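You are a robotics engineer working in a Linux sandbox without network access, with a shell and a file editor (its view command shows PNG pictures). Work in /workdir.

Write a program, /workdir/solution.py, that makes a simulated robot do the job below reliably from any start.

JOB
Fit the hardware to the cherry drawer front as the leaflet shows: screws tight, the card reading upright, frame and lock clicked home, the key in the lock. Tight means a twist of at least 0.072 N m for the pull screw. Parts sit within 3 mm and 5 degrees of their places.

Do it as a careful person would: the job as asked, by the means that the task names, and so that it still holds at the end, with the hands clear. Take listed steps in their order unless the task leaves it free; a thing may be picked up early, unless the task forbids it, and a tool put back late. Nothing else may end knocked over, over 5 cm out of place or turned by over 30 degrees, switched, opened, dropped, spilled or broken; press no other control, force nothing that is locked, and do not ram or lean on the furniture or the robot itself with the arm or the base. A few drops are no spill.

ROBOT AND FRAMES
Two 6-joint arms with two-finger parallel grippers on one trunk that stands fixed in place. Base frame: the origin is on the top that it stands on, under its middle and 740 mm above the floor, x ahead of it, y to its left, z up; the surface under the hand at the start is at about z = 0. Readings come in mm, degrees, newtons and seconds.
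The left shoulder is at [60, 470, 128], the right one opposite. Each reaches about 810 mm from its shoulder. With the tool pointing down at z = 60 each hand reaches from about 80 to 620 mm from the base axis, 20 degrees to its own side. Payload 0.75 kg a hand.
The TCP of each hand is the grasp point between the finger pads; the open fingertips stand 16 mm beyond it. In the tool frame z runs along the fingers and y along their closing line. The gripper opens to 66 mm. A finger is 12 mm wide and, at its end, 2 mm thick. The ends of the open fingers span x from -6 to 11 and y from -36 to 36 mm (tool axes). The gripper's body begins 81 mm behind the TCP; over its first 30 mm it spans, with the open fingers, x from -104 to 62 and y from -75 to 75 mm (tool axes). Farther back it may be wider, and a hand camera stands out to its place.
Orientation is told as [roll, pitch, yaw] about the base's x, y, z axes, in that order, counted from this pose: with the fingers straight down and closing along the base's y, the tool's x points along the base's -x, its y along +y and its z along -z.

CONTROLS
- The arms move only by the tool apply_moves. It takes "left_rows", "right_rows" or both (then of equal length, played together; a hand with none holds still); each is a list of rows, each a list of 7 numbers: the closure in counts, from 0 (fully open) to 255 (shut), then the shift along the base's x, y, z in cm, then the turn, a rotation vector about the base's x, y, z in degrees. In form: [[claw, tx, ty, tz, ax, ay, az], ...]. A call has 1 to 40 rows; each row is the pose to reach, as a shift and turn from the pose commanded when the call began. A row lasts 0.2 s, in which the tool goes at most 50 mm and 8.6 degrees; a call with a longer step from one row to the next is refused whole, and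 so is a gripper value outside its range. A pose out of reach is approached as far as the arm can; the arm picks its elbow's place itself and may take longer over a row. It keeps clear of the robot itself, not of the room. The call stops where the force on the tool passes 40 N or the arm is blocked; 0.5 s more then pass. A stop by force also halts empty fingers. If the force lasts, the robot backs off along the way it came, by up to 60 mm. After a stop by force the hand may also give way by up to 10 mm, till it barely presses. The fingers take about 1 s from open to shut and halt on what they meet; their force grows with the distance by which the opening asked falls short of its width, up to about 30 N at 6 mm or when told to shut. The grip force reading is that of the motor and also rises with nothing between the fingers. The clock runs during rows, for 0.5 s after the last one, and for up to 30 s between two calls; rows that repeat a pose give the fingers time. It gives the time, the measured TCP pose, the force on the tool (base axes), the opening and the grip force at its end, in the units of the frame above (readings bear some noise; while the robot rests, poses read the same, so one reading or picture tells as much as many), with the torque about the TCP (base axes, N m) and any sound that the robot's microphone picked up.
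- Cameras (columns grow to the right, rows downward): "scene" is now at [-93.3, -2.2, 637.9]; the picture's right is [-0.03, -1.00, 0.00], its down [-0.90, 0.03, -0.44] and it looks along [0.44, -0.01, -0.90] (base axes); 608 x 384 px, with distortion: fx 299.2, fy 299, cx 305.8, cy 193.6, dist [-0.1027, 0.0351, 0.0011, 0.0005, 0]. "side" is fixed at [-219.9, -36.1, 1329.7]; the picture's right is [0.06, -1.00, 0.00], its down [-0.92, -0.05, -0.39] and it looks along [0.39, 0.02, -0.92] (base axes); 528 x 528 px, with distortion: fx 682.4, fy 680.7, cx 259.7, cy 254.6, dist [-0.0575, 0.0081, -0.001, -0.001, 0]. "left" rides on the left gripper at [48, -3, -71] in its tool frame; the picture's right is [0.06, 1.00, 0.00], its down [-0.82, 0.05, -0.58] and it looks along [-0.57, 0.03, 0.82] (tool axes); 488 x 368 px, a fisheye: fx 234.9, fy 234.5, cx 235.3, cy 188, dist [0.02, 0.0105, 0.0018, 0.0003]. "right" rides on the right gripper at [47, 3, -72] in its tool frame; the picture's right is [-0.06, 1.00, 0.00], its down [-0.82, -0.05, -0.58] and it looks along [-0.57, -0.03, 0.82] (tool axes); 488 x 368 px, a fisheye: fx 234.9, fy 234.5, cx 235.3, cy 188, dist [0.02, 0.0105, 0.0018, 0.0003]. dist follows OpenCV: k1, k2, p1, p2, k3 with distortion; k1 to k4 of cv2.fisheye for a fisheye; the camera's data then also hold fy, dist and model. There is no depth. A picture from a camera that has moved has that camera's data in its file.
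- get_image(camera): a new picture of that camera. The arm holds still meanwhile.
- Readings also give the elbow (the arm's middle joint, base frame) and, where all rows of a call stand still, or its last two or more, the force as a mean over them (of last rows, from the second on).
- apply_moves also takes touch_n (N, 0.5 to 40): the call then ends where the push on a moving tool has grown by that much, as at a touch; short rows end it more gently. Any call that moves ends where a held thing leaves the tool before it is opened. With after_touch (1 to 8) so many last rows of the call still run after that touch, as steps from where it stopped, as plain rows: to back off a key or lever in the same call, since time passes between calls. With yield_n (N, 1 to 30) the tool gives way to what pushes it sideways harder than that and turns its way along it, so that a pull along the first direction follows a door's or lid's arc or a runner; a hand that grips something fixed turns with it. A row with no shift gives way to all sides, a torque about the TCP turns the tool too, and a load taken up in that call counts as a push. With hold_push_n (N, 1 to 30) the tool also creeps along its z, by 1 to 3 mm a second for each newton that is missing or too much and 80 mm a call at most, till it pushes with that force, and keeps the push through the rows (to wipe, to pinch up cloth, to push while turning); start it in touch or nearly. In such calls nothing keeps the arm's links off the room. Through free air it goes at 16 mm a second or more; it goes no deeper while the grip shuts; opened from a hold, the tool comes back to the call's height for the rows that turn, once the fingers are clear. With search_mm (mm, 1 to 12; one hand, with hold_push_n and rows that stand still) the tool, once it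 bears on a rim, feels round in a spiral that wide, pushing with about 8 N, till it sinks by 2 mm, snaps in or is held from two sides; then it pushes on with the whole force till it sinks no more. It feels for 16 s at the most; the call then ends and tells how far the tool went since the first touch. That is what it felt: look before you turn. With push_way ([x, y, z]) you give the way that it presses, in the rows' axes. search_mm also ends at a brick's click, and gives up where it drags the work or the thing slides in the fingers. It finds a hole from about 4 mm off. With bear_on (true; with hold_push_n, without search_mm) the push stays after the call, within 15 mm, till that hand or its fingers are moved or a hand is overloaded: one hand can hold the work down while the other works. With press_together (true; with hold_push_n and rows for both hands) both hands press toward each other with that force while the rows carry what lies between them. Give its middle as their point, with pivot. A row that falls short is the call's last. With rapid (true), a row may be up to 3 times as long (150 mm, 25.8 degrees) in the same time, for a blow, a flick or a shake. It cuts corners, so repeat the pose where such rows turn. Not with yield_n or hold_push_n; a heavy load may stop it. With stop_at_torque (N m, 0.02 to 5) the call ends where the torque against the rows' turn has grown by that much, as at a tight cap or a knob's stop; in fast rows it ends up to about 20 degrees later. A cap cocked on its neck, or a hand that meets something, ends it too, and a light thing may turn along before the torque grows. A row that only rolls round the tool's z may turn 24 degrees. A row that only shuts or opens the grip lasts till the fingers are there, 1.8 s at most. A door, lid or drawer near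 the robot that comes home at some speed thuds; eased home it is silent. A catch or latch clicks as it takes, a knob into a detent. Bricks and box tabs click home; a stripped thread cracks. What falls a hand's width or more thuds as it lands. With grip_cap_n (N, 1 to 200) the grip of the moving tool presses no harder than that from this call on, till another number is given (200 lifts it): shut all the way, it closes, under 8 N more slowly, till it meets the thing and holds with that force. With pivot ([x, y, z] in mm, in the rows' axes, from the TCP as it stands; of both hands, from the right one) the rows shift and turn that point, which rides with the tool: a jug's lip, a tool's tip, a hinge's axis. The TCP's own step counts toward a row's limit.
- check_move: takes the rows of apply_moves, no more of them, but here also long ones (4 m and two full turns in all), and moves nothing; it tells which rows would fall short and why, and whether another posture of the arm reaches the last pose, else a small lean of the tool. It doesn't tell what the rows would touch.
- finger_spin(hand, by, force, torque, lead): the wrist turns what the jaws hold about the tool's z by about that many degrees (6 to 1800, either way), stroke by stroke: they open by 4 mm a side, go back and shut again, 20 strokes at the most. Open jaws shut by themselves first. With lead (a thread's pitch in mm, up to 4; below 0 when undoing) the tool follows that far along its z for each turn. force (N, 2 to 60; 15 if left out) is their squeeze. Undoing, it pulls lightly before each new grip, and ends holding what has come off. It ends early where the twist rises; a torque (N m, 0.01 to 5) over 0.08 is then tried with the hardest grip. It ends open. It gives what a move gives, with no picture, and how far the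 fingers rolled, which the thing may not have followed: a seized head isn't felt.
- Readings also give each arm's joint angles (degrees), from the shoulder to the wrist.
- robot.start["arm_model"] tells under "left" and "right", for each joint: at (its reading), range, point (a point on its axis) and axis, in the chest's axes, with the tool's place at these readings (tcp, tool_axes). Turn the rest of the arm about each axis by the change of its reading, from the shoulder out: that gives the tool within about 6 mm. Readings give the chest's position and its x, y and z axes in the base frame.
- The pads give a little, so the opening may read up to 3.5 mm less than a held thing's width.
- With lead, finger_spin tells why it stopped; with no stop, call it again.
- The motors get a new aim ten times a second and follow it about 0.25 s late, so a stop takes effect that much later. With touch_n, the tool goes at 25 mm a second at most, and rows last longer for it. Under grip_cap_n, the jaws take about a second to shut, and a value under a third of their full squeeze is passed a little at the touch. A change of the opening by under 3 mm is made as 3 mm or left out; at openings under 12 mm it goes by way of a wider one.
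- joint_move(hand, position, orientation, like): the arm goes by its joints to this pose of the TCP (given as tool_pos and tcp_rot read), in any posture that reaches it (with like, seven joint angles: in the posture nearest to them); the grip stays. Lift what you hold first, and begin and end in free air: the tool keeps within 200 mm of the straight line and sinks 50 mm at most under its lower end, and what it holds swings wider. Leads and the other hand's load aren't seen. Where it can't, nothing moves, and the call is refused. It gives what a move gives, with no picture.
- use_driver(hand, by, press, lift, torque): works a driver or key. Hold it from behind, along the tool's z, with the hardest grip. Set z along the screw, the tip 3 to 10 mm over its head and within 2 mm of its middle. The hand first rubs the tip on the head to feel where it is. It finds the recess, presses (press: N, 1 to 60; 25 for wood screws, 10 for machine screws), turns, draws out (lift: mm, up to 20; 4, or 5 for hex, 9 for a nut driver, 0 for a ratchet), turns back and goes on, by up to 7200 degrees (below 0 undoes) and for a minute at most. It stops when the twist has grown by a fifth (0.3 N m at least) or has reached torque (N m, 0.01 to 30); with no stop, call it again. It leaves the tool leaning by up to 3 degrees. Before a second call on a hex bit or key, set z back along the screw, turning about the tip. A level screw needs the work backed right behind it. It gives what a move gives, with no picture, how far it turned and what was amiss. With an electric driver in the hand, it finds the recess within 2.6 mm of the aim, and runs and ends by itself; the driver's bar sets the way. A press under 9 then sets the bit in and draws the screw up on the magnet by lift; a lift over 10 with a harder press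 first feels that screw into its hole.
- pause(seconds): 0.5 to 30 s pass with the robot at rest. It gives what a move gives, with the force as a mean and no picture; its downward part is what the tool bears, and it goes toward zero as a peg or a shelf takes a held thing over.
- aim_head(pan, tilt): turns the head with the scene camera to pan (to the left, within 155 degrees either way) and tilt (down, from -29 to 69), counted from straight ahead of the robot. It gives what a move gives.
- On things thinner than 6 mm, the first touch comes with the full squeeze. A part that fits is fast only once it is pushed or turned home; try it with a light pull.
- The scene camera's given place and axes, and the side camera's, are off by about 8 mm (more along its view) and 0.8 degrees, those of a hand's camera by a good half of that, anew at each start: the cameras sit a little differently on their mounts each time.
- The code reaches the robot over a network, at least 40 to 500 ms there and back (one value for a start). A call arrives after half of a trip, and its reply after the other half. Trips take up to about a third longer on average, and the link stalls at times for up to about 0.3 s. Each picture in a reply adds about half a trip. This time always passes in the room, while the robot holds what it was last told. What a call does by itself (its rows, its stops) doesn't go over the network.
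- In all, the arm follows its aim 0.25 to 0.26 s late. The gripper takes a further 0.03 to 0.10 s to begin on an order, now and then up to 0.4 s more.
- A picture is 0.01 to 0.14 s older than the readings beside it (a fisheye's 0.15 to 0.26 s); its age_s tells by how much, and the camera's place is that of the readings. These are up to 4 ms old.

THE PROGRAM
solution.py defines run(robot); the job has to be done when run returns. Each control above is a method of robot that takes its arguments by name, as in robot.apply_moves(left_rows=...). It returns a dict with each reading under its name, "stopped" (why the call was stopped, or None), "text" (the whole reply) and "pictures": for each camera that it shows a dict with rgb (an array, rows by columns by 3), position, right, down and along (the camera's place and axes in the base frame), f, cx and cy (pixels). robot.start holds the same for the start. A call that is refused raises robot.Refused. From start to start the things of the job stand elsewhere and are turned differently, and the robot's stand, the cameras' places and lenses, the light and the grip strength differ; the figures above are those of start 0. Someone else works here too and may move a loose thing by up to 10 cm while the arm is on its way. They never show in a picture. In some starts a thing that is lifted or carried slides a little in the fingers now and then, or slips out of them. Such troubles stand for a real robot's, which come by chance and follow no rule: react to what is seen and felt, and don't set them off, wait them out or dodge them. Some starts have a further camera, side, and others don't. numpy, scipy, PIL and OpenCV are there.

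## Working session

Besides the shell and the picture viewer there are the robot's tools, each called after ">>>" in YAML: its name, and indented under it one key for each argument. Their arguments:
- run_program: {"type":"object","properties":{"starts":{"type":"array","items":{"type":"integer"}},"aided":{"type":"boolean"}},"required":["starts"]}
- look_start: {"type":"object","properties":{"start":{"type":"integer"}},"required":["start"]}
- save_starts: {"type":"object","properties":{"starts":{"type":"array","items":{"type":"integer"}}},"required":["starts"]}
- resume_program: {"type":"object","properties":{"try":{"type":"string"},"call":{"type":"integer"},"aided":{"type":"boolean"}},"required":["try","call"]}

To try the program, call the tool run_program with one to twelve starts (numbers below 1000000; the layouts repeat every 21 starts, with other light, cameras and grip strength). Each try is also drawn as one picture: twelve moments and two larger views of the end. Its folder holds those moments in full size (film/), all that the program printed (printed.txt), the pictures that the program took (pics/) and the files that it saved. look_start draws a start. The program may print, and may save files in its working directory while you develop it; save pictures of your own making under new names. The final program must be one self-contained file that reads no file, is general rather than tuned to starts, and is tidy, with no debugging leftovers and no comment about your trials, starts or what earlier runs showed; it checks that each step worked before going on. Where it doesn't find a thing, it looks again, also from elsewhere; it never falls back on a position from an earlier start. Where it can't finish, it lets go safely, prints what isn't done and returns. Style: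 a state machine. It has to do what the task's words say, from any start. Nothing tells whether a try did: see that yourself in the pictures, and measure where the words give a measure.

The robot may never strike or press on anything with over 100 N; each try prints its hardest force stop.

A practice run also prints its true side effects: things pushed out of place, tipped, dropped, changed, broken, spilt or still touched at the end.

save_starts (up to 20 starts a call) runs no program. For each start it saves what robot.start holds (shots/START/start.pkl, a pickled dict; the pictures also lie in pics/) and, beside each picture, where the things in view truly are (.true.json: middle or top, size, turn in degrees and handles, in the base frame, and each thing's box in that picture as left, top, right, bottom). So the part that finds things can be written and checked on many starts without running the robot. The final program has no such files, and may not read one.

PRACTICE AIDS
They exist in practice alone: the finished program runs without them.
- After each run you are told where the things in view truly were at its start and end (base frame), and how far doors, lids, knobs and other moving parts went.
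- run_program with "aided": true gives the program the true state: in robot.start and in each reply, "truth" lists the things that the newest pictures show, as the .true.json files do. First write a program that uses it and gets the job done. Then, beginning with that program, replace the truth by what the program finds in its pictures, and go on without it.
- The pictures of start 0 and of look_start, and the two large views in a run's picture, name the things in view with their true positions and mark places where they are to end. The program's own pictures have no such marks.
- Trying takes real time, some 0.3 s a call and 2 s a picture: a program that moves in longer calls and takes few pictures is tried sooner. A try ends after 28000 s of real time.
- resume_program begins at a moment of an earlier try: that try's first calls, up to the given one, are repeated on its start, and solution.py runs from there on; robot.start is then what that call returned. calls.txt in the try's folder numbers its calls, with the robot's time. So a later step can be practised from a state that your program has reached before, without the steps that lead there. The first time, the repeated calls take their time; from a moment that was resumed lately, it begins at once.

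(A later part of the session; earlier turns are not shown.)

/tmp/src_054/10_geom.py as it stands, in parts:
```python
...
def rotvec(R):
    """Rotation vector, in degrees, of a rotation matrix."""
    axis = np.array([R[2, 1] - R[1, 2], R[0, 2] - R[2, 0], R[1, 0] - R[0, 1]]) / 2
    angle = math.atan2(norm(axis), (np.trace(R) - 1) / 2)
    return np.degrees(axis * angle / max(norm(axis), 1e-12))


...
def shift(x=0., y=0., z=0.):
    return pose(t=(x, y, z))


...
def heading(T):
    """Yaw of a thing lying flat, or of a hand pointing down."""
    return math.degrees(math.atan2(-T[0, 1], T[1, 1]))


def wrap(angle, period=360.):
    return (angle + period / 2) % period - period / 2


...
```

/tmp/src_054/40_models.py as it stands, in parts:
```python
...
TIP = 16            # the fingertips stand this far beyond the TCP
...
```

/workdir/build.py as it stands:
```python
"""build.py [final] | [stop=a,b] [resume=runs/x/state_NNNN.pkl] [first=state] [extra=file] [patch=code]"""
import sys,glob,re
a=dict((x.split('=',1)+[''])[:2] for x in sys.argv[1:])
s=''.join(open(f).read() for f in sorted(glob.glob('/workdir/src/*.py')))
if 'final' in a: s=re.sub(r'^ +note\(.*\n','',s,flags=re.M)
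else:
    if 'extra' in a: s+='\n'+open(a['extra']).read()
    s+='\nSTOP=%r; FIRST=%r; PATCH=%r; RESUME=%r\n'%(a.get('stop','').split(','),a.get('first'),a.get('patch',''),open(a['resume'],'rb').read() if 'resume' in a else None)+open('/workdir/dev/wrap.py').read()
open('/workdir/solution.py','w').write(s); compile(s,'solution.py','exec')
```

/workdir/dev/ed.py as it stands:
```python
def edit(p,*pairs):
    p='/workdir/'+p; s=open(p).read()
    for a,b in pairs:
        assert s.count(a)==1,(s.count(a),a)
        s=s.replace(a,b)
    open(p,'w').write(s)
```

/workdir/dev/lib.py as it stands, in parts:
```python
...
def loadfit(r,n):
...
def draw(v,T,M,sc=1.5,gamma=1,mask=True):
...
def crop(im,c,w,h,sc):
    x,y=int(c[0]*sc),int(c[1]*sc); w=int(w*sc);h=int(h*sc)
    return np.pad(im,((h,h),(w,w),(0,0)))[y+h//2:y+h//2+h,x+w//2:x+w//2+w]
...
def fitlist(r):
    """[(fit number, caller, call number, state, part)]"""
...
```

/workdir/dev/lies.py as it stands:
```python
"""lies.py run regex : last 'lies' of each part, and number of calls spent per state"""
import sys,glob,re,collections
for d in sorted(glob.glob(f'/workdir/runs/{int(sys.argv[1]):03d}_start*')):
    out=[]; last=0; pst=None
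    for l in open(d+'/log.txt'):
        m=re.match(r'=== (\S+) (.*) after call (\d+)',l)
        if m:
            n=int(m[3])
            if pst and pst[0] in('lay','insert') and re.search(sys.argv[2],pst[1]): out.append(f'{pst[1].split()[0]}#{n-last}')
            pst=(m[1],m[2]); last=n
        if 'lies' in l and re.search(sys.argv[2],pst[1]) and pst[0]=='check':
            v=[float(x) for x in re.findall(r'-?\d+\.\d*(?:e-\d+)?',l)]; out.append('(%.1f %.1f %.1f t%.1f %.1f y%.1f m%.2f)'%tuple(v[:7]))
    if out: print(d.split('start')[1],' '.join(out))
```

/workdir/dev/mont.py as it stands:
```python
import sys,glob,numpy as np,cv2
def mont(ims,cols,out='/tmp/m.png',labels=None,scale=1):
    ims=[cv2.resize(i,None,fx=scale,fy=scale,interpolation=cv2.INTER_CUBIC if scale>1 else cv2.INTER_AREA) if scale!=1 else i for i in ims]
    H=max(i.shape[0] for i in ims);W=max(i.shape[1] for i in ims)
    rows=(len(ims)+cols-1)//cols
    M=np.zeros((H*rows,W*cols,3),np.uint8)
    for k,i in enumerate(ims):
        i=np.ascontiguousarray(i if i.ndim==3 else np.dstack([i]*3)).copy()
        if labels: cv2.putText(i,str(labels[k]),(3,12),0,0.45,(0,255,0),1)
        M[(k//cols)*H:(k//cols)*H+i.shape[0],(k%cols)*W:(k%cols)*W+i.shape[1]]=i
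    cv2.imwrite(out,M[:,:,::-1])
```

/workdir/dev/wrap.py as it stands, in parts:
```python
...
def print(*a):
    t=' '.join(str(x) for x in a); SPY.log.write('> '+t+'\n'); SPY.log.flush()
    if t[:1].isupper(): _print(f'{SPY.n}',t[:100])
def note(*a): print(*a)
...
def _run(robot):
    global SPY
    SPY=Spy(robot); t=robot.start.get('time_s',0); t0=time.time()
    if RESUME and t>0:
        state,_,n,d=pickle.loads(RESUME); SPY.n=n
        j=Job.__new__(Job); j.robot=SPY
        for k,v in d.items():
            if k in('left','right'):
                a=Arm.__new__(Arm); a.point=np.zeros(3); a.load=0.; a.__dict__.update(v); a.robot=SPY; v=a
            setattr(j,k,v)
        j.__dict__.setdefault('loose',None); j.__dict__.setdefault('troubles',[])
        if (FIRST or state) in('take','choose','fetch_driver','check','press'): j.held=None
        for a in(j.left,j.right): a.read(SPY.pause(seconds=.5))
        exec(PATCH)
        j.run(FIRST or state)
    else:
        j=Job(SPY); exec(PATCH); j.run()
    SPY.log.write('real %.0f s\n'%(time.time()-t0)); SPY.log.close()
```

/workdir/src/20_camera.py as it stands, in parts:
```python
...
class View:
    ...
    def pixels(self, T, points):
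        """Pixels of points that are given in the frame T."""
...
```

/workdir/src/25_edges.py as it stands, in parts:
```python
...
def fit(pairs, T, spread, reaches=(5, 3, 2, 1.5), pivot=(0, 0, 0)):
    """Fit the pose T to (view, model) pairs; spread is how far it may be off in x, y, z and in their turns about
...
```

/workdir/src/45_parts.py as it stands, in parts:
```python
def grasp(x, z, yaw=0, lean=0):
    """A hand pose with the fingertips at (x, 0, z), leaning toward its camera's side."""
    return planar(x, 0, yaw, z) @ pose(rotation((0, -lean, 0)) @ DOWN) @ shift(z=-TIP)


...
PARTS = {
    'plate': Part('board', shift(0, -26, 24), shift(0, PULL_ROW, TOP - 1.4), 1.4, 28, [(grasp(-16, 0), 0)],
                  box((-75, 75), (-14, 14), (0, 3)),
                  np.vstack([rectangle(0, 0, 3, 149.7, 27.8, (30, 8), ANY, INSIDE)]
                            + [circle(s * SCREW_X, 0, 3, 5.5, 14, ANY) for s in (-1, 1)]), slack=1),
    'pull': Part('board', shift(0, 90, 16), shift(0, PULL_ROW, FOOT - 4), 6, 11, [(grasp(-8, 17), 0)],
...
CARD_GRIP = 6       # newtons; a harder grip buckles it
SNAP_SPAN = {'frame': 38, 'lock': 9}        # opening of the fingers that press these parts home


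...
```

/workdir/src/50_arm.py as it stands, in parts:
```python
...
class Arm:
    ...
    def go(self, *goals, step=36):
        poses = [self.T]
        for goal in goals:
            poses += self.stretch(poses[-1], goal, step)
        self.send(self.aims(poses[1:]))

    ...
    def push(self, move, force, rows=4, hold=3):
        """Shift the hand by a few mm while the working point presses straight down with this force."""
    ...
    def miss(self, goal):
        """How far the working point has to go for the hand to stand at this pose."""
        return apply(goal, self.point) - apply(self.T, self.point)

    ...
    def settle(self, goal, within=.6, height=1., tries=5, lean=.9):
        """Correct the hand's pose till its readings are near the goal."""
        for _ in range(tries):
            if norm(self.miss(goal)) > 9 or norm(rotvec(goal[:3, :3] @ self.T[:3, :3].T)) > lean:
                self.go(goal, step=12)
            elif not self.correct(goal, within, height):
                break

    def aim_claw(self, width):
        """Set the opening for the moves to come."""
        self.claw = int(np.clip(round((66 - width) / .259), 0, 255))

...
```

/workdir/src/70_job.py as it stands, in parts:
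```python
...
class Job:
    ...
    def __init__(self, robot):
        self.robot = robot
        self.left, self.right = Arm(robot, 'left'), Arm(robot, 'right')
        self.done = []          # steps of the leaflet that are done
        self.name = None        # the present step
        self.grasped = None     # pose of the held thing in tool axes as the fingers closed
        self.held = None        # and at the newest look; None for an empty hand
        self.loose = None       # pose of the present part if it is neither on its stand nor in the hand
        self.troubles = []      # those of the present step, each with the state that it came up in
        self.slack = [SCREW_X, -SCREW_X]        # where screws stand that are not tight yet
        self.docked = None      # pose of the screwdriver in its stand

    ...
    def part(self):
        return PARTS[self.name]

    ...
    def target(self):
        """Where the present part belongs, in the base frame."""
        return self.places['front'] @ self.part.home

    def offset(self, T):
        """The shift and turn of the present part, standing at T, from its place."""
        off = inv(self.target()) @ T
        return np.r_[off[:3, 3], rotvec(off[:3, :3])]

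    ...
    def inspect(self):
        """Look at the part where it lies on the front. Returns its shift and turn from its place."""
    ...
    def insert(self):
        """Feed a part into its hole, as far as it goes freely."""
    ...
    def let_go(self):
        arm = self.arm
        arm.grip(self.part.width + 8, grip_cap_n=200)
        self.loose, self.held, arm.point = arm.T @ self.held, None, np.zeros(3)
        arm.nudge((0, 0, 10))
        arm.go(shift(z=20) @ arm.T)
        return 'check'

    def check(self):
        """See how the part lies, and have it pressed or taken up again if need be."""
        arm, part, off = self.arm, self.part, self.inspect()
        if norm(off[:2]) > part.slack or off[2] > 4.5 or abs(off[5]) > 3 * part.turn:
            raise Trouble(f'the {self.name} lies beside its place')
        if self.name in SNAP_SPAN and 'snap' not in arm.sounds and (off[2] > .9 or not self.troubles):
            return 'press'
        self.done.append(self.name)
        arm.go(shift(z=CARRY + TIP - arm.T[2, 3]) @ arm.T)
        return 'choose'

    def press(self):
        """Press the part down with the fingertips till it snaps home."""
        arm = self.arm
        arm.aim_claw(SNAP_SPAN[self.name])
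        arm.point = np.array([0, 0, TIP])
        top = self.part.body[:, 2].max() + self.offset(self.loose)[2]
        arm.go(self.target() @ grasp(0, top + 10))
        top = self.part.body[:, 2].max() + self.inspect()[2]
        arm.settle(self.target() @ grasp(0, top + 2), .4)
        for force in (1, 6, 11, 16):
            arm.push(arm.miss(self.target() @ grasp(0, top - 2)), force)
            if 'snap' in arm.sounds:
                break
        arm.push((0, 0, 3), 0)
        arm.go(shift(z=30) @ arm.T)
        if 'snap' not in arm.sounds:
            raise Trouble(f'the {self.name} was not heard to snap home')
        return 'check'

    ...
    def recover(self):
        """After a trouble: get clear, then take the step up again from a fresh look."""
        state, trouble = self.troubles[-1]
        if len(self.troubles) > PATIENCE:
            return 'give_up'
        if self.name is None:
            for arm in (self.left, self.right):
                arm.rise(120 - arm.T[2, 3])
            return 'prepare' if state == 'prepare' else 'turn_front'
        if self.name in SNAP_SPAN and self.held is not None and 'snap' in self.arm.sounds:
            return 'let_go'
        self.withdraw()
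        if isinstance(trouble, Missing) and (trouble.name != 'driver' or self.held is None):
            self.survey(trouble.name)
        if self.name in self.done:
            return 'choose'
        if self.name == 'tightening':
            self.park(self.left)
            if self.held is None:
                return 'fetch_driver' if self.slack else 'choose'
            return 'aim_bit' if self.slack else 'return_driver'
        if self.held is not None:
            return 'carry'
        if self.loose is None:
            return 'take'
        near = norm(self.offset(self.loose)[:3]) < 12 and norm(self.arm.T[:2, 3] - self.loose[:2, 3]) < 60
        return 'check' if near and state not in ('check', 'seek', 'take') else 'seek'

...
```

```bash
cd /workdir && grep -n "^===" runs/055_start17/log.txt | tail -14; grep "^===" runs/054_start9/log.txt | tail -5; ls runs/055_start17/state_03*; cat dev/lg.py | head -40
```

```text
1288:=== choose ring after call 442 t=793.0
1289:=== take lock after call 442 t=793.0
1334:=== carry lock after call 462 t=827.8
1353:=== insert lock after call 466 t=836.8
1432:=== let_go lock after call 488 t=868.9
1436:=== press lock after call 491 t=875.0
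1458:=== check lock after call 502 t=893.4
1466:=== choose lock after call 504 t=895.5
1467:=== take key after call 504 t=895.5
1504:=== carry key after call 520 t=922.1
1525:=== insert key after call 524 t=930.9
1619:=== let_go key after call 544 t=962.1
1623:=== check key after call 547 t=968.2
1631:=== choose key after call 549 t=970.3
=== carry key after call 505 t=840.7
=== insert key after call 509 t=848.3
=== let_go key after call 557 t=914.3
=== check key after call 560 t=920.3
=== choose key after call 562 t=922.1
runs/055_start17/state_0306.pkl
runs/055_start17/state_0328.pkl
runs/055_start17/state_0345.pkl
runs/055_start17/state_0349.pkl
runs/055_start17/state_0371.pkl
runs/055_start17/state_0374.pkl
runs/055_start17/state_0376.pkl
runs/055_start17/state_0378.pkl
runs/055_start17/state_0396.pkl
"""lg.py run [start=N] [part=name] [from=call] [to=call] [all=1|2] : compact log"""
import sys,glob,re
a=dict(x.split('=') for x in sys.argv[2:])
for d in sorted(glob.glob(f"/workdir/runs/{int(sys.argv[1]):03d}_start{a.get('start','*')}")):
  n=0; part=''; out=[]; print('#####',d[-12:])
  for l in open(d+'/log.txt'):
    m=re.match(r'(\d+) ',l)
    if m: n=int(m[1])
    if l.startswith('==='): part=l
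    if not int(a.get('from',0))<=n<=int(a.get('to',1e9)) or not re.search(a.get('part',''),part): continue
    l=l.rstrip()
    if 'get_image' in l: continue
    if l.startswith('   fit'):
        w=l.split()
        if a.get('all')=='2': print(re.sub(r' +',' ',l))
        else: print(f' {w[0][3:]}:{w[3].lstrip("0")}',end='')
        continue
    if m and 'all' not in a and not re.search(r"g-?[\d.]+ +\S",l) and re.search('apply_moves|aim_head|pause',l): continue
    if l.startswith('> lean') and 'lean' not in a: continue
    if l.startswith('> held') and 'all' not in a and 'held' not in a: continue
    if l.startswith('  ') and 'tb' not in a: continue
    l=re.sub(r'(\.\d)\d+',r'\1',l) if l[0]=='>' else l
    print(re.sub(r' +',' ',l.replace('apply_moves','mv').replace(', ',' ').replace('after call ','@'))[:int(a.get('w',260))])
```

```bash
cd /workdir && python3 build.py resume=runs/055_start17/state_0378.pkl stop=take:ring
```

```text
(no output)
```

>>> resume_program:
  try: "055_start17"
  call: 378
  aided: true

```text
start 17: the program ran to its end; ended at 982 s after 165 calls; force stops 0; side effects: none; picture: runs/056_start17/film.png
truly, at the start (base frame, mm): cherry drawer front middle [252.0, -66.0, 10.0], turned -87.0 degrees; pull backplate middle [338.0, 261.0, 26.0], turned -103.0 degrees; drawer pull middle [451.0, 235.0, 31.0], turned -103.0 degrees; label card middle [330.0, -353.0, 31.0], turned -84.0 degrees; lock ring middle [280.0, 274.0, 26.0], turned -103.0 degrees; drawer key middle [268.0, 215.0, 25.0], turned -103.0 degrees; pull screw middle [199.0, -305.0, 32.0], turned -100.0 degrees; pull screw middle [238.0, -312.0, 32.0], turned -100.0 degrees; card frame middle [397.0, 247.0, 16.0], turned -103.0 degrees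; drawer lock middle [294.0, 332.0, 16.0], turned -103.0 degrees; electric cross screwdriver middle [503.0, -301.0, 159.0], turned -125.0 degrees; hardware board middle [363.0, 255.0, 14.0], turned -103.0 degrees; way bar (green end pushed in: it drives in; red: o middle [500.0, -298.0, 108.0], slid to 5.0 (shut -5.0, open 5.0); electric cross screwdriver shaft middle [504.0, -301.0, 55.0], turned to -0.0 degrees (shut 0.0, open 360.0); cross screwdriver middle [457.0, -370.0, 101.0], turned -125.0 degrees; screw block middle [219.0, -308.0, 15.0], turned -100.0 degrees
truly, at the end (base frame, mm): cherry drawer front middle [276.0, -19.0, 10.0], turned 4.0 degrees; pull backplate middle [278.0, -52.0, 20.0], turned 4.0 degrees; drawer pull middle [279.0, -52.0, 36.0], turned 4.0 degrees; label card middle [275.0, 14.0, 19.0], turned 4.0 degrees; lock ring middle [280.0, 274.0, 26.0], turned -103.0 degrees; drawer key middle [268.0, 215.0, 25.0], turned -103.0 degrees; pull screw middle [219.0, -56.0, 19.0], turned -14.0 degrees; pull screw middle [338.0, -49.0, 19.0], turned 160.0 degrees; card frame middle [274.0, 14.0, 20.0], turned 4.0 degrees; drawer lock middle [294.0, 332.0, 16.0], turned -103.0 degrees; cross screwdriver middle [457.0, -370.0, 101.0], turned -125.0 degrees; card rest middle [330.0, -353.0, 15.0], turned -84.0 degrees; screw block middle [216.0, -310.0, 15.0], turned -100.0 degrees; electric cross screwdriver middle [504.0, -304.0, 159.0], turned -121.0 degrees; way bar (green end pushed in: it drives in; red: o middle [500.0, -300.0, 109.0], slid to 5.0 (shut -5.0, open 5.0); hardware board middle [363.0, 255.0, 14.0], turned -103.0 degrees
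truly, parts that move: way bar (green end pushed in: it drives in; red: o slides from -5 (shut) to 5 (open) mm: 5 at the start, 5 to 5 on the way, 5 at the end; electric cross screwdriver shaft turns from 0 (shut) to 360 (open) degrees: -0 at the start, -6019.6 to 1.5 on the way, -6019.6 at the end
396 Trouble in carry: the left arm was stopped: stopped in row 8 (left hand): the held thing left the to
454 Trouble in press: the frame was not heard to snap home
467 Trouble in press: the frame was not heard to snap home
482 Trouble in press: the frame was not heard to snap home
495 Trouble in press: the frame was not heard to snap home
508 Trouble in press: the frame was not heard to snap home
524 Trouble in press: the frame was not heard to snap home
540 Trouble in press: the frame was not heard to snap home
543 Not done: frame, ring, lock, key
```

```bash
cd /workdir && python3 dev/lg.py 56 to=470 w=200; python3 dev/lg.py 56 from=440 to=456 all=1 w=170| grep -v get_image
```

```text
##### /056_start17
=== take frame @380 t=693.3
> grasp gap 401.2 spin -64.8 [ 0. 0. 16.8] [0. 0. 0.]
 1:.84 2:1.00> grasp gap 404.1 spin -65.2 [ 0. 0. 16.8] [0. 0. 0.]
 3:.79 4:1.00 5:.91 6:1.00 7:.89 8:1.00> grasp [0.4 0.3 0.2]
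> width 47.0
 9:1.00 10:1.00 11:1.00 12:.99 13:.99 14:.99=== carry frame @395 t=718.5
396 721.8 mv [] l [366.8 186.4 85.1] [-1.7 -1.4 -73.1] F[4.0 -3.3 2.2] w0.0 g18.8 stopped in row 8 (left hand): the held thing left the tool; the commanded pose is now the measured one ['stopped in ro
> truth [367. 186. 85.] [('card frame' [377.0 219.0 23.0] -86.0 17)]
> Trouble in carry: the left arm was stopped: stopped in row 8 (left hand): the held thing left the tool
=== recover frame @396 t=721.8
=== seek frame @398 t=725.9
 15:.20> hunt [374.5 211.9 24.0] -82.3 [-15.9 -1.3] 1.0
=== take frame @400 t=727.5
> grasp gap 397.1 spin -36.9 [ 0. 0. 16.8] [0. 0. 0.]
 16:1.00 17:1.00> grasp gap 395.8 spin -36.2 [ 0. 0. 16.8] [0. 0. 0.]
 18:.99 19:.99 20:1.00 21:1.00 22:.97 23:.97> grasp [ 0.3 -0.0 0.0]
> width 47.0
 24:1.00 25:1.00 26:1.00 27:.99 28:.99 29:.99=== carry frame @416 t=753.1
 30:.97 31:.97 32:.97 33:.85> off [ 2.5 -5.9 57.5 0.4 -1. 1.0]
 34:1.00 35:1.00 36:.91 37:.97> off [-2.4 -2.2 23.0 -0.2 -0.1 -0.1]
=== insert frame @420 t=761.6
 38:.96 39:.96 40:.96 41:.89> off [-1.1 0.1 8.7 0.0 -0.1 -0.2]
 42:.97 43:.97 44:.97 45:.88> off [ 0.5 -0.2 8.6 -0.2 -0.2 -0.2]
 46:.96 47:.97 48:.96 49:.90> off [ 0.1 0.1 8.6 -0.0 -0.1 -0.2]
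 50:.99 51:.99 52:.99 53:.91> off [ 0.0 -0.0 4.7 -0.4 -1.0 -0.2]
 54:.96 55:.96 56:.94 57:.89> off [ 0.0 0.0 1.7 -0.4 -1.3 -0.1]
 58:.97 59:.97 60:.56 61:.87> off [ 0.1 -0.1 1.6 -0.4 -1.3 -0.1]
=== let_go frame @438 t=787.4
=== check frame @441 t=793.5
 62:.99 63:1.00 64:1.00> lies [ 0.1 -0.2 2.0 -0.0 -0.5 -0.1] 1.0
=== press frame @442 t=793.5
 65:.88 66:1.00 67:1.00> lies [-0.1 -0.2 2.3 0.0 -0.4 -0.1] 1.0
> truth [275. 9. 73.] [('card frame' [274.0 13.0 20.0] 4.0 1)]
> Trouble in press: the frame was not heard to snap home
=== recover frame @454 t=816.4
=== check frame @456 t=820.0
 68:.88 69:1.00 70:1.00> lies [ 0.1 -0.4 2.1 -0.0 -0.2 0.0] 1.0
=== press frame @457 t=820.0
 71:.89 72:1.00 73:1.00> lies [-0.1 -0.6 2.4 0.0 -0.6 0.0] 1.0
> truth [274. 9. 73.] [('card frame' [274.0 13.0 20.0] 4.0 1)]
> Trouble in press: the frame was not heard to snap home
=== recover frame @467 t=839.9
=== check frame @469 t=843.5
 74:.89 75:1.00 76:1.00> lies [ 0.0 -0.3 2.0 -0.0 -0.2 -0.1] 1.0
=== press frame @470 t=843.5
##### /056_start17
440 791.9 mv [] l [272.8 9.5 48.2] [-1.4 0.6 6.5] F[-4.1 7.9 -3.5] w56.0 g0.1
441 793.5 mv [] l [272.5 10.5 63.4] [-1.0 0.5 6.4] F[6.4 -12.6 0.2] w56.0 g0.0
=== check frame @441 t=793.5
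 62:.99 63:1.00 64:1.00> lies [ 0.1 -0.2 2.0 -0.0 -0.5 -0.1] 1.0
=== press frame @442 t=793.5
443 795.7 mv [] l [274.5 9.1 55.3] [-2.5 0.8 7.2] F[-1.9 5.5 -0.4] w38.0 g0.1
 65:.88 66:1.00 67:1.00> lies [-0.1 -0.2 2.3 0.0 -0.4 -0.1] 1.0
445 798.0 mv [] l [274.6 9.3 46.8] [-2.5 0.6 7.7] F[3.4 -6.4 0.3] w38.0 g0.0
446 799.9 mv [] l [274.3 9.9 47.0] [-2.4 0.7 7.7] F[-1.6 2.5 -2.2] w38.0 g0.1
447 801.7 mv [] l [274.1 10.6 45.6] [-2.3 0.7 7.7] F[-1.1 -0.4 -0.8] w38.0 g0.2
448 803.5 mv [] l [274.1 10.2 45.7] [-2.4 0.7 7.7] F[1.2 -1.8 -1.0] w38.0 g0.1
449 805.7 mv [] l [274.0 10.1 43.3] [-2.3 0.7 7.7] F[4.5 -7.8 15.8] w38.0 g0.1
450 807.9 mv [] l [274.1 10.1 43.3] [-2.4 0.7 7.7] F[-4.9 11.6 8.7] w38.0 g0.2
451 810.1 mv [] l [273.9 10.0 43.1] [-2.4 0.3 7.8] F[4.6 -10.3 25.0] w38.0 g0.0
452 812.4 mv [] l [273.8 10.0 43.1] [-2.4 0.1 7.8] F[-2.7 6.8 21.8] w38.0 g0.0
453 814.6 mv [] l [275.4 7.3 48.2] [-2.8 -0.2 7.6] F[2.5 -3.6 -5.2] w38.0 g0.0
454 816.4 mv [] l [275.0 9.1 73.2] [-2.3 -0.1 7.6] F[0.5 -1.4 -2.7] w38.0 g0.1
> truth [275. 9. 73.] [('card frame' [274.0 13.0 20.0] 4.0 1)]
> Trouble in press: the frame was not heard to snap home
=== recover frame @454 t=816.4
455 817.8 mv [('grip_cap_n' 200)] l [275.1 9.0 73.5] [-2.3 -0.1 7.6] F[1.7 -1.5 -2.3] w48.0 g0.2
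456 820.0 mv [] l [274.4 9.8 98.3] [-1.4 0.2 7.6] F[3.2 -6.6 -1.0] w48.0 g0.1
=== check frame @456 t=820.0
```

```bash
cd /workdir && python3 dev/lies.py 55 card; python3 dev/lies.py 54 card; python3 dev/lg.py 55 start=17 from=345 to=378 all=1 w=150 | grep -v "^> lean"
```

```text
10 card#18 (-0.4 -0.1 -0.7 t0.1 -0.0 y-0.5 m1.00)
11 card#18 (0.3 -0.1 -0.2 t0.0 -0.3 y0.1 m1.00)
14 card#29 (0.7 0.4 0.3 t0.0 -0.1 y-0.1 m1.00)
17 card#22 (1.4 0.1 1.1 t0.0 -0.2 y0.1 m1.00)
8 card#16 (-0.9 0.1 -0.7 t0.0 -0.0 y-0.0 m0.98)
##### /055_start17
 375:.96 376:.96 377:.96> held [ 0.5 -0.2 -0.1] [-0.0 -1.1 -0.0] 0.9
=== carry card @345 t=631.2
346 636.8 mv [] r [275.6 27.9 89.3] [0.3 1.3 -178.0] F[0.6 1.9 -0.2] w37.5 g6.4
 378:1.00 379:1.00 380:1.00> held [ 0.4 -0.1 -0.4] [-0.0 -0.7 0.0] 1.0
 381:.88> off [ 8.4 9.1 59.9 -0.4 0.2 -0.2]
348 639.5 mv [] r [267.9 17.1 37.5] [0.4 1.4 -178.1] F[8.4 19.3 -0.8] w37.5 g6.3
 382:1.00 383:1.00 384:1.00> held [ 0.4 -0.1 -0.4 ] [-0.1 -0.7 0.1 ] 1.0
 385:.78> off [-0.0 -0.1 8.1 -0.9 -0.0 -0.4]
=== lay card @349 t=639.5
350 642.2 mv [] r [267.3 16.3 33.7] [0.2 1.5 -178.1] F[1.5 3.3 -4.3] w37.5 g6.3
351 644.0 mv [] r [268.3 17.3 33.9] [-0.1 1.6 -178.1] F[4.6 11.3 0.0] w37.5 g5.9
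352 645.8 mv [] r [267.8 17.2 34.2] [0.0 1.6 -178.1] F[2.3 5.5 -0.5] w37.5 g6.5
 386:1.00 387:1.00 388:1.00> held [ 0.4 -0.1 -0.4] [-0.1 -0.7 0.0] 1.0
 389:.80> off [-0.3 0.0 4.4 -0.6 -0.2 -0.4]
354 647.9 mv [] r [266.8 16.1 33.6] [0.1 1.0 -177.5] F[-0.1 2.4 -3.6] w37.5 g6.9
 390:.98 391:.98 392:.98> held [ 0.4 -0.1 -0.3] [-0.0 -0.7 0.1] 0.9
 393:.78> off [-1.4 -1.0 4.1 -0.5 0.4 0.1]
356 650.4 mv [] r [267.4 17.3 34.0] [-0.3 1.1 -177.5] F[-4.6 -9.7 -0.7] w37.5 g6.6
357 652.2 mv [] r [267.6 17.5 34.2] [-0.3 1.2 -177.5] F[-0.5 -3.1 -1.7] w37.5 g6.3
358 654.0 mv [] r [268.8 17.2 34.3] [-0.4 1.2 -177.5] F[0.1 -0.7 -1.0] w37.5 g6.5
 394:1.00 395:1.00 396:1.00> held [ 0.4 -0.1 -0.4] [-0.1 -0.7 0.1] 1.0
 397:.79> off [ 0.5 0.1 4.7 -0.2 0.2 0.2 ]
360 656.4 mv [] r [268.6 16.9 34.4] [-0.3 1.1 -177.5] F[3.8 9.1 0.4] w37.5 g6.9
361 658.3 mv [] r [268.4 17.0 34.4] [-0.3 1.1 -177.5] F[4.1 9.2 1.4] w37.5 g6.5
 398:1.00 399:1.00 400:1.00> held [ 0.4 -0.1 -0.4] [-0.1 -0.7 0.1] 1.0
 401:.80> off [ 0.0 -0.1 4.8 -0.3 0.2 0.1]
363 660.9 mv [] r [267.9 16.3 32.6] [-0.6 1.3 -177.6] F[-0.8 -0.4 4.2] w37.5 g6.2
 402:1.00 403:1.00 404:1.00> held [ 0.4 -0.1 -0.4] [-0.1 -0.7 0.1] 1.0
 405:.80> off [-0.2 -0.5 2.9 0.0 0.1 0.1]
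365 663.7 mv [] r [268.0 17.0 37.1] [-0.4 1.2 -177.6] F[-3.9 -10.8 -2.4] w37.5 g6.6
 406:1.00 407:1.00 408:1.00> held [ 0.4 -0.1 -0.3] [-0.0 -0.7 0.1] 1.0
 409:.76> off [-0.0 -0.0 7.6 -0.1 0.1 0.1]
367 666.1 mv [] r [268.2 17.3 34.4] [-0.7 1.3 -177.6] F[2.7 5.5 2.0] w37.5 g6.6
368 668.0 mv [] r [268.0 17.1 34.4] [-0.6 1.3 -177.5] F[-4.4 -11.3 -1.7] w37.5 g6.3
 410:1.00 411:1.00 412:1.00> held [ 0.4 -0.1 -0.4] [-0.1 -0.7 0.0] 1.0
 413:.82> off [-0.1 0.1 4.7 0.0 0.1 0.0]
370 670.7 mv [] r [267.8 17.1 32.7] [-0.9 1.4 -177.6] F[2.2 8.7 7.2] w37.5 g6.5
 414:1.00 415:1.00 416:1.00> held [ 0.4 -0.1 -0.3] [-0.1 -0.9 0.0] 1.0
 417:.81> off [-0.1 0.2 3.0 0.3 -0.2 0.0]
=== let_go card @371 t=670.7
372 672.6 mv [('grip_cap_n' 200)] r [267.8 18.9 33.0] [-1.4 1.5 -177.5] F[4.1 11.2 6.2] w46.0 g0.0
373 675.2 mv [] r [268.1 19.4 45.4] [-0.6 1.3 -177.5] F[-4.4 -10.7 -2.1] w46.5 g0.1
374 676.8 mv [] r [267.4 18.5 59.6] [0.0 1.1 -177.5] F[8.7 20.3 0.4] w46.5 g0.0
=== check card @374 t=676.8
 418:.95 419:.98 420:1.00> lies [ 1.4 0.1 1.1 0.0 -0.1 0.0] 1.0
376 679.0 mv [] r [267.1 18.7 84.6] [0.7 0.7 -177.5] F[0.3 3.1 -3.0] w46.5 g0.1
=== choose card @376 t=679.0
377 687.9 mv [] r [239.1 -429.6 279.1] [-0.4 -1.6 21.1] F[9.5 3.4 7.9] w46.5 g0.0
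378 690.7 mv [] r [237.4 -468.3 280.7] [0.2 -1.6 0.0] F[4.2 0.8 0.4] w46.5 g0.0
=== take frame @378 t=690.7
> grasp gap 401.2 spin -64.8 [ 0. 0. 16.8] [0. 0. 0.]Traceback (most recent call last):
  File "/workdir/dev/lies.py", line 12, in <module>
    v=[float(x) for x in re.findall(r'-?\d+\.\d*(?:e-\d+)?',l)]; out.append('(%.1f %.1f %.1f t%.1f %.1f y%.1f m%.2f)'%tuple(v[:7]))
                                                                            ~~~~~~~~~~~~~~~~~~~~~~~~~~~~~~~~~~~~~~~~~^~~~~~~~~~~~~
TypeError: not enough arguments for format string
```

```bash
cd /workdir/dev && cat > t9.py <<'E'
from lib import *
ims=[]
for r in ('55.10','55.11','55.14','55.17','55.8','54.9','54.0','54.1','54.2','54.4'):
  try: L=[(n,c) for n,w,c,st,pt in fitlist(r) if w=='inspect' and pt=='card']
  except Exception as e: continue
  if not L: continue
  n,c=L[-1]
  pairs,T,sp,T2,m=loadfit(r,n); v=pairs[0][0]; M=PARTS['card'].edges
  T0=loadfit(r,L[0][0])[1]
  o=[]
  for sp in ((2,2,2,.4,.4,2),(2,2,2,4,4,2),(2,2,.01,.01,.01,2)):
    U,k=fit([(v,M)],T0,sp); d=inv(T0)@U; o.append('%s %s %.2f'%(d[:3,3].round(1),rotvec(d[:3,:3]).round(1),k))
  print(r,' | '.join(o))
  if len(ims)<6: ims.append(crop(draw(v,U,None,2.5,1,False),v.pixels(T0,np.zeros((1,3)))[0],200,230,2.5))
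cv2.imwrite('/tmp/m.png',np.vstack([np.hstack(ims[:3]),np.hstack(ims[3:6])])[...,::-1])
E
python3 t9.py
```

```text
54.9 [ 0.1  0.2 -0. ] [ 0.   0.  -0.4] 1.00 | [0.3 0.2 0. ] [ 0.5  0.3 -0.4] 1.00 | [ 0.   0.2 -0. ] [ 0.   0.  -0.4] 1.00
54.0 [-0.  -0.1  0.4] [-0.  -0.1 -0.2] 1.00 | [-0.1 -0.1  0.2] [-0.6 -0.6 -0.2] 1.00 | [ 0.  -0.1  0. ] [-0.  -0.  -0.2] 1.00
54.2 [-0.1  0.1  0.8] [ 0.  -0.  -0.3] 1.00 | [-0.2  0.1  0.9] [ 0.7 -0.5 -0.3] 1.00 | [-0.1  0.1  0. ] [-0.   0.  -0.3] 0.98
54.4 [ 0.2 -0.7  0.4] [-0.   0.  -0.3] 1.00 | [ 0.2 -0.7  0.4] [-0.4  0.1 -0.3] 1.00 | [ 0.3 -0.8  0. ] [-0.  -0.  -0.3] 1.00Traceback (most recent call last):
  File "/workdir/dev/t9.py", line 15, in <module>
    cv2.imwrite('/tmp/m.png',np.vstack([np.hstack(ims[:3]),np.hstack(ims[3:6])])[...,::-1])
                             ~~~~~~~~~^^^^^^^^^^^^^^^^^^^^^^^^^^^^^^^^^^^^^^^^^^
    return _nx.concatenate(arrs, 0, dtype=dtype, casting=casting)
           ~~~~~~~~~~~~~~~^^^^^^^^^^^^^^^^^^^^^^^^^^^^^^^^^^^^^^^
ValueError: all the input array dimensions except for the concatenation axis must match exactly, but along dimension 1, the array at index 0 has size 1500 and the array at index 1 has size 500
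```

View /tmp/m.png

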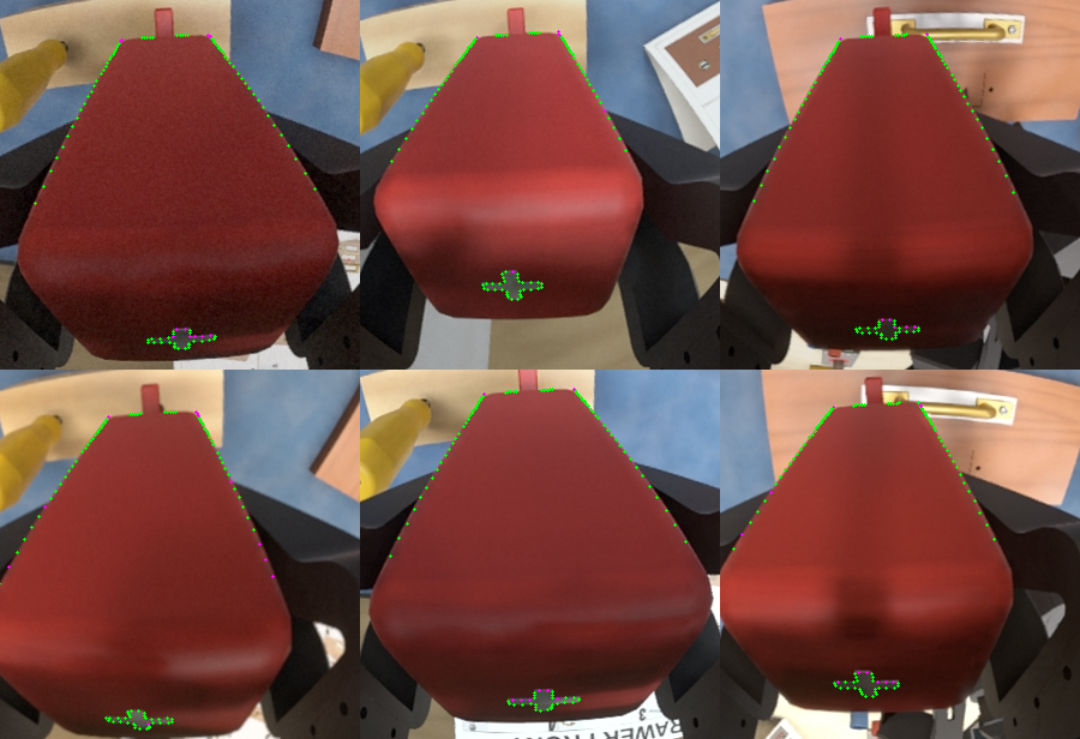

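```bash
cd /workdir/dev && sed -i "s/if w=='inspect' and pt=='card'/if st=='check' and pt=='card' and w!='locate'/; s/T0=loadfit(r,L\[0\]\[0\])\[1\]/T0=loadfit(r,L[0][0])[1]/" t9.py && python3 t9.py
```

```text
55.10 [-0.4 -0.1 -0.7] [ 0.1 -0.  -0.5] 1.00 | [-0.3 -0.1 -0.5] [ 1.1 -0.  -0.5] 1.00 | [ 0.1 -0.  -0. ] [ 0.   0.  -0.5] 1.00
55.11 [ 0.3 -0.1 -0.2] [ 0.  -0.3  0. ] 1.00 | [ 0.2 -0.1 -0.6] [ 0.5 -1.5  0.1] 1.00 | [ 0.3 -0.1 -0. ] [ 0. -0.  0.] 1.00
55.14 [0.7 0.4 0.3] [ 0.  -0.  -0.1] 1.00 | [0.5 0.4 0.3] [ 0.2 -0.3 -0.1] 1.00 | [0.5 0.4 0. ] [-0.  -0.  -0.1] 1.00
55.17 [1.4 0.1 1.1] [ 0.  -0.2  0.1] 0.98 | [0.5 0.1 1.1] [ 0.1 -2.2  0.1] 1.00 | [0.7 0.1 0. ] [-0.  -0.   0.1] 0.96
55.8 [-1.   0.1 -0.7] [ 0. -0. -0.] 0.98 | [-1.   0.1 -0.6] [ 0.4 -0.1 -0. ] 0.98 | [-0.5  0.1 -0. ] [0. 0. 0.] 0.98
54.9 [ 0.1  0.2 -0. ] [ 0.   0.  -0.4] 1.00 | [0.3 0.2 0. ] [ 0.5  0.3 -0.4] 1.00 | [ 0.   0.2 -0. ] [ 0.   0.  -0.4] 1.00
54.0 [-0.  -0.1  0.4] [-0.  -0.1 -0.2] 1.00 | [-0.1 -0.1  0.2] [-0.6 -0.6 -0.2] 1.00 | [ 0.  -0.1  0. ] [-0.  -0.  -0.2] 1.00
54.2 [-0.1  0.1  0.8] [ 0.  -0.  -0.3] 1.00 | [-0.2  0.1  0.9] [ 0.7 -0.5 -0.3] 1.00 | [-0.1  0.1  0. ] [-0.   0.  -0.3] 0.98
54.4 [ 0.2 -0.7  0.4] [-0.   0.  -0.3] 1.00 | [ 0.2 -0.7  0.4] [-0.4  0.1 -0.3] 1.00 | [ 0.3 -0.8  0. ] [-0.  -0.  -0.3] 1.00
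```

View /tmp/m.png

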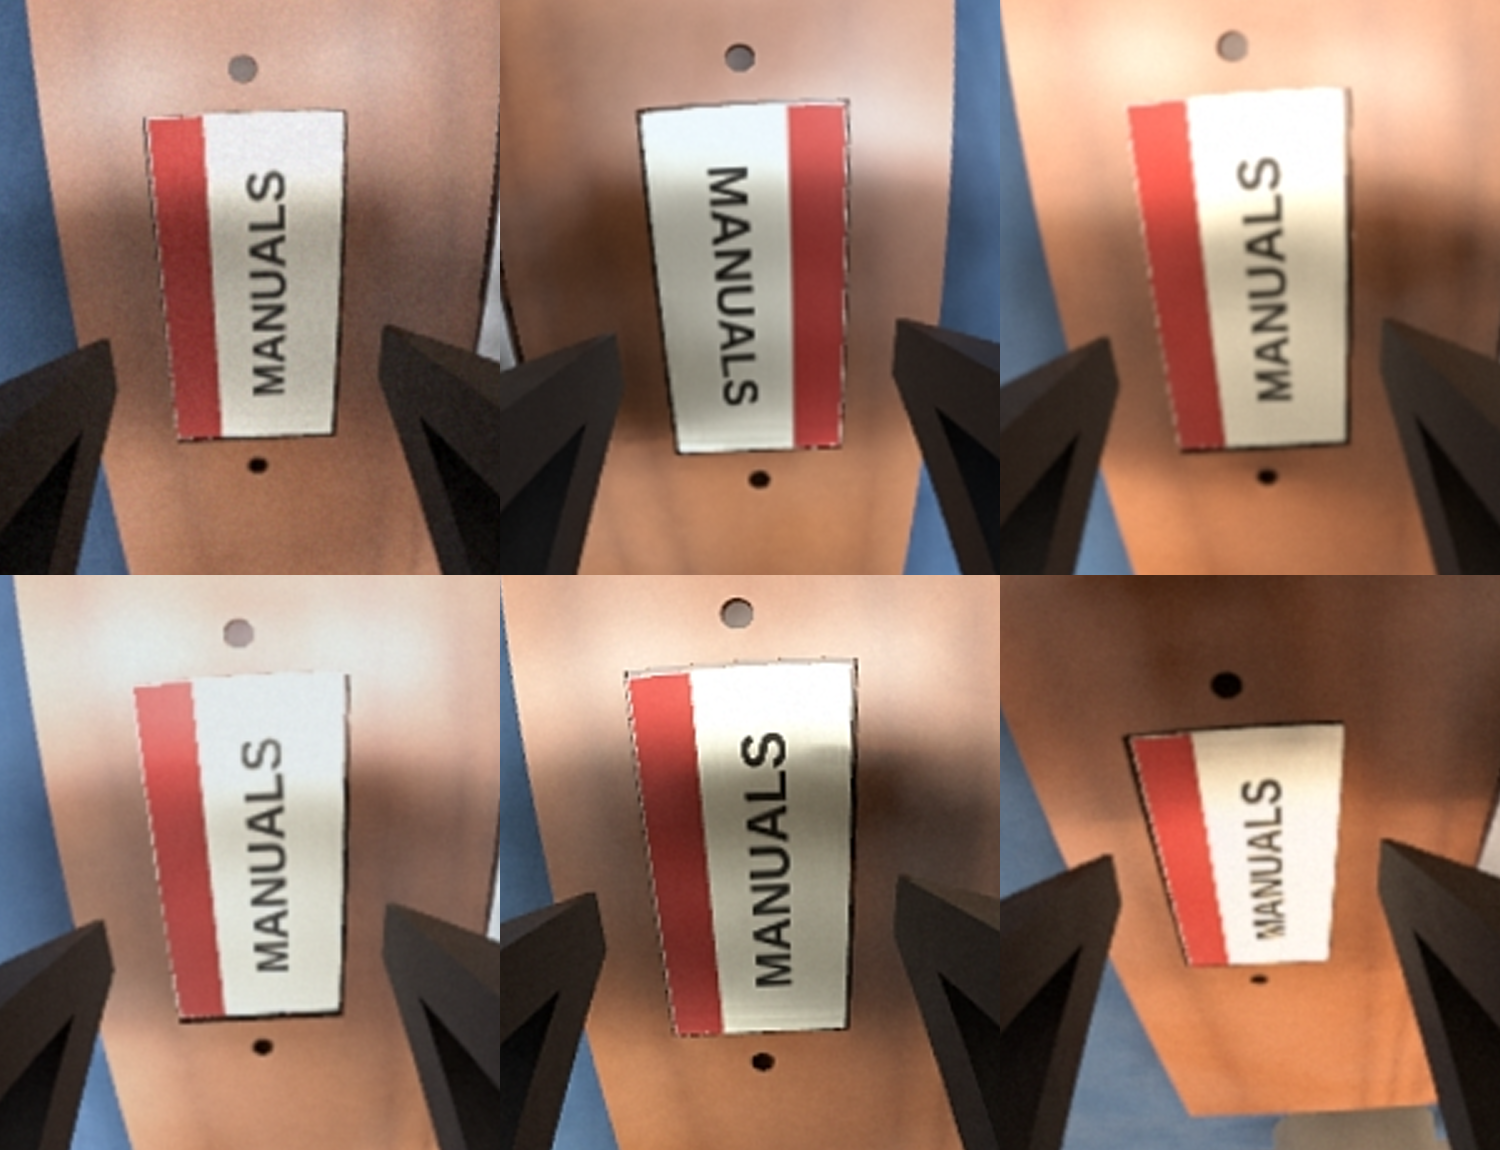

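```bash
cd /workdir && python3 dev/lies.py 55 'frame|lock' 2>&1 | cut -c1-220; sed -n 1,62p src/10_geom.py | grep -A6 "def heading\|def hand_down"
```

```text
10 frame#16 (0.6 -0.1 0.2 t-0.0 -0.2 y0.0 m1.00) lock#20 (0.2 0.0 -0.8 t-0.0 0.0 y0.4 m0.88)
11 frame#33 (-0.3 -0.1 0.4 t-0.0 -0.1 y0.0 m1.00) lock#13 (0.2 0.1 -0.6 t-0.0 0.0 y-0.2 m0.81)
14 frame#10 (-0.1 -0.2 0.3 t-0.1 -0.1 y0.3 m1.00) lock#26 (0.2 -0.2 -0.0 t-0.0 0.0 y-0.7 m0.92)
17 lock#22 (0.1 -0.6 -0.5 t0.0 0.1 y0.3 m0.97)
8 frame#13 (0.3 -0.1 0.1 t0.0 -0.0 y0.0 m0.96) lock#12 (0.1 -0.3 -0.8 t0.0 0.0 y-0.3 m1.00)
def hand_down(x, y, z, yaw):
    return pose(rotation((0, 0, yaw)) @ DOWN, (x, y, z))


def apply(T, points):
    return np.asarray(points, float) @ T[:3, :3].T + T[:3, 3]

--
def heading(T):
    """Yaw of a thing lying flat, or of a hand pointing down."""
    return math.degrees(math.atan2(-T[0, 1], T[1, 1]))


def wrap(angle, period=360.):
    return (angle + period / 2) % period - period / 2
```

```bash
cd /workdir && cat > /tmp/e.py <<'E'
import sys; sys.path.insert(0,'dev')
from ed import edit
edit('src/45_parts.py',
('''SNAP_SPAN = {'frame': 38, 'lock': 9}        # opening of the fingers that press these parts home
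''','''SNAPPING = ('frame', 'lock')
PRESS_SPAN = {'card': 4, 'frame': 38, 'lock': 9}        # opening of the fingers that press on these parts
'''))
edit('src/70_job.py',
('''        self.troubles = []      # those''','''        self.pressed = False    # whether it has been pressed on since it was let go
        self.troubles = []      # those'''),
('''        self.loose, self.held, arm.point = arm.T @ self.held, None, np.zeros(3)
        arm.nudge''','''        self.loose, self.held, self.pressed, arm.point = arm.T @ self.held, None, False, np.zeros(3)
        arm.nudge'''),
('''        if self.name in SNAP_SPAN and 'snap' not in arm.sounds and (off[2] > .9 or not self.troubles):
            return 'press'
''','''        if self.name == 'card' and (not self.pressed or off[2] > 1.3 and not self.troubles):
            return 'smooth'
        if self.name in SNAPPING and 'snap' not in arm.sounds and (off[2] > .9 or not self.pressed):
            return 'press'
'''),
('''    def press(self):
        """Press the part down with the fingertips till it snaps home."""
        arm = self.arm
        arm.aim_claw(SNAP_SPAN[self.name])
        arm.point = np.array([0, 0, TIP])
        top = self.part.body[:, 2].max() + self.offset(self.loose)[2]
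        arm.go(self.target() @ grasp(0, top + 10))
        top = self.part.body[:, 2].max() + self.inspect()[2]
        arm.settle(self.target() @ grasp(0, top + 2), .4)
        for force in (1, 6, 11, 16):
            arm.push(arm.miss(self.target() @ grasp(0, top - 2)), force)
            if 'snap' in arm.sounds:
                break
        arm.push((0, 0, 3), 0)
        arm.go(shift(z=30) @ arm.T)
        if 'snap' not in arm.sounds:
''','''    def poise(self):
        """Bring the fingertips just over the part's middle. Returns the hand's pose that would dent it by 2 mm."""
        arm, top = self.arm, self.part.body[:, 2].max()
        arm.aim_claw(PRESS_SPAN[self.name])
        arm.point = np.array([0, 0, TIP])
        yaw = 180 * round(heading(inv(self.target()) @ arm.T) / 180)
        arm.go(self.target() @ grasp(0, top + self.offset(self.loose)[2] + 10, yaw))
        top += self.inspect()[2]
        arm.settle(self.target() @ grasp(0, top + 2, yaw), .4)
        return self.target() @ grasp(0, top - 2, yaw)

    def ease_off(self):
        self.pressed = True
        self.arm.push((0, 0, 3), 0)
        self.arm.go(shift(z=30) @ self.arm.T)

    def smooth(self):
        """Slide the card to and fro under the fingertips, so that an edge that lies on the rim drops in."""
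        arm, down = self.arm, self.poise()
        for x, y in ((0, 0), (0, 0), (3, 0), (-3, 0), (0, 2), (0, -2), (2, 0), (0, 0)):
            arm.push(arm.miss(shift(*self.target()[:3, :2] @ (x, y)) @ down), 3)
            note('rub', (inv(self.target()) @ arm.T @ [*arm.point, 1])[:3], arm.reply[arm.side + '_contact_force'])
        self.ease_off()
        return 'check'

    def press(self):
        """Press the part down with the fingertips till it snaps home."""
        arm, down = self.arm, self.poise()
        for force in (1, 6, 11, 16):
            arm.push(arm.miss(down), force)
            if 'snap' in arm.sounds:
                break
        self.ease_off()
        if 'snap' not in arm.sounds:
'''),
('''        if self.name in SNAP_SPAN and self.held is not None''','''        if self.name in SNAPPING and self.held is not None'''))
edit('dev/wrap.py',("j.__dict__.setdefault('loose',None);","j.__dict__.setdefault('loose',None); j.__dict__.setdefault('pressed',False);"),
("in('take','choose','fetch_driver','check','press')","in('take','choose','fetch_driver','check','press','smooth','seek')"))
E
python3 /tmp/e.py && python3 build.py resume=runs/055_start17/state_0374.pkl stop=take:ring
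```

```text
(no output)
```

>>> resume_program:
  try: "055_start17"
  call: 374
  aided: true

```text
start 17: the program ran to its end; ended at 1048 s after 208 calls; force stops 0; side effects: none; picture: runs/057_start17/film.png
truly, at the start (base frame, mm): cherry drawer front middle [252.0, -66.0, 10.0], turned -87.0 degrees; pull backplate middle [338.0, 261.0, 26.0], turned -103.0 degrees; drawer pull middle [451.0, 235.0, 31.0], turned -103.0 degrees; label card middle [330.0, -353.0, 31.0], turned -84.0 degrees; lock ring middle [280.0, 274.0, 26.0], turned -103.0 degrees; drawer key middle [268.0, 215.0, 25.0], turned -103.0 degrees; pull screw middle [199.0, -305.0, 32.0], turned -100.0 degrees; pull screw middle [238.0, -312.0, 32.0], turned -100.0 degrees; card frame middle [397.0, 247.0, 16.0], turned -103.0 degrees; drawer lock middle [294.0, 332.0, 16.0], turned -103.0 degrees; electric cross screwdriver middle [503.0, -301.0, 159.0], turned -125.0 degrees; hardware board middle [363.0, 255.0, 14.0], turned -103.0 degrees; way bar (green end pushed in: it drives in; red: o middle [500.0, -298.0, 108.0], slid to 5.0 (shut -5.0, open 5.0); electric cross screwdriver shaft middle [504.0, -301.0, 55.0], turned to -0.0 degrees (shut 0.0, open 360.0); cross screwdriver middle [457.0, -370.0, 101.0], turned -125.0 degrees; screw block middle [219.0, -308.0, 15.0], turned -100.0 degrees
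truly, at the end (base frame, mm): cherry drawer front middle [276.0, -18.0, 10.0], turned 4.0 degrees; pull backplate middle [278.0, -52.0, 20.0], turned 4.0 degrees; drawer pull middle [279.0, -52.0, 36.0], turned 4.0 degrees; label card middle [273.0, 14.0, 18.0], turned 4.0 degrees; lock ring middle [280.0, 274.0, 26.0], turned -103.0 degrees; drawer key middle [268.0, 215.0, 25.0], turned -103.0 degrees; pull screw middle [218.0, -56.0, 19.0], turned -14.0 degrees; pull screw middle [338.0, -48.0, 19.0], turned 160.0 degrees; card frame middle [274.0, 14.0, 19.0], turned 4.0 degrees; drawer lock middle [294.0, 332.0, 16.0], turned -103.0 degrees; hardware board middle [363.0, 255.0, 14.0], turned -103.0 degrees; cross screwdriver middle [457.0, -370.0, 101.0], turned -125.0 degrees; card rest middle [330.0, -353.0, 15.0], turned -84.0 degrees; screw block middle [216.0, -310.0, 15.0], turned -100.0 degrees; electric cross screwdriver middle [504.0, -304.0, 159.0], turned -121.0 degrees; way bar (green end pushed in: it drives in; red: o middle [500.0, -300.0, 109.0], slid to 5.0 (shut -5.0, open 5.0)
truly, parts that move: way bar (green end pushed in: it drives in; red: o slides from -5 (shut) to 5 (open) mm: 5 at the start, 5 to 5 on the way, 5 at the end; electric cross screwdriver shaft turns from 0 (shut) to 360 (open) degrees: -0 at the start, -6019.6 to 1.5 on the way, -6019.6 at the end
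394 Trouble in check: the card lies beside its place
416 Trouble in take: the fingers missed the card
438 Trouble in take: the right arm was stopped: stopped in row 5 (right hand): the held thing left the t
460 Trouble in take: the right arm was stopped: stopped in row 5 (right hand): the held thing left the t
483 Trouble in take: the fingers missed the card
513 Trouble in lay: the right arm was stopped: stopped in row 5 (right hand): the held thing left the to
537 Trouble in carry: the left arm was stopped: stopped in row 8 (left hand): the held thing left the to
582 Not done: ring, lock, key
```

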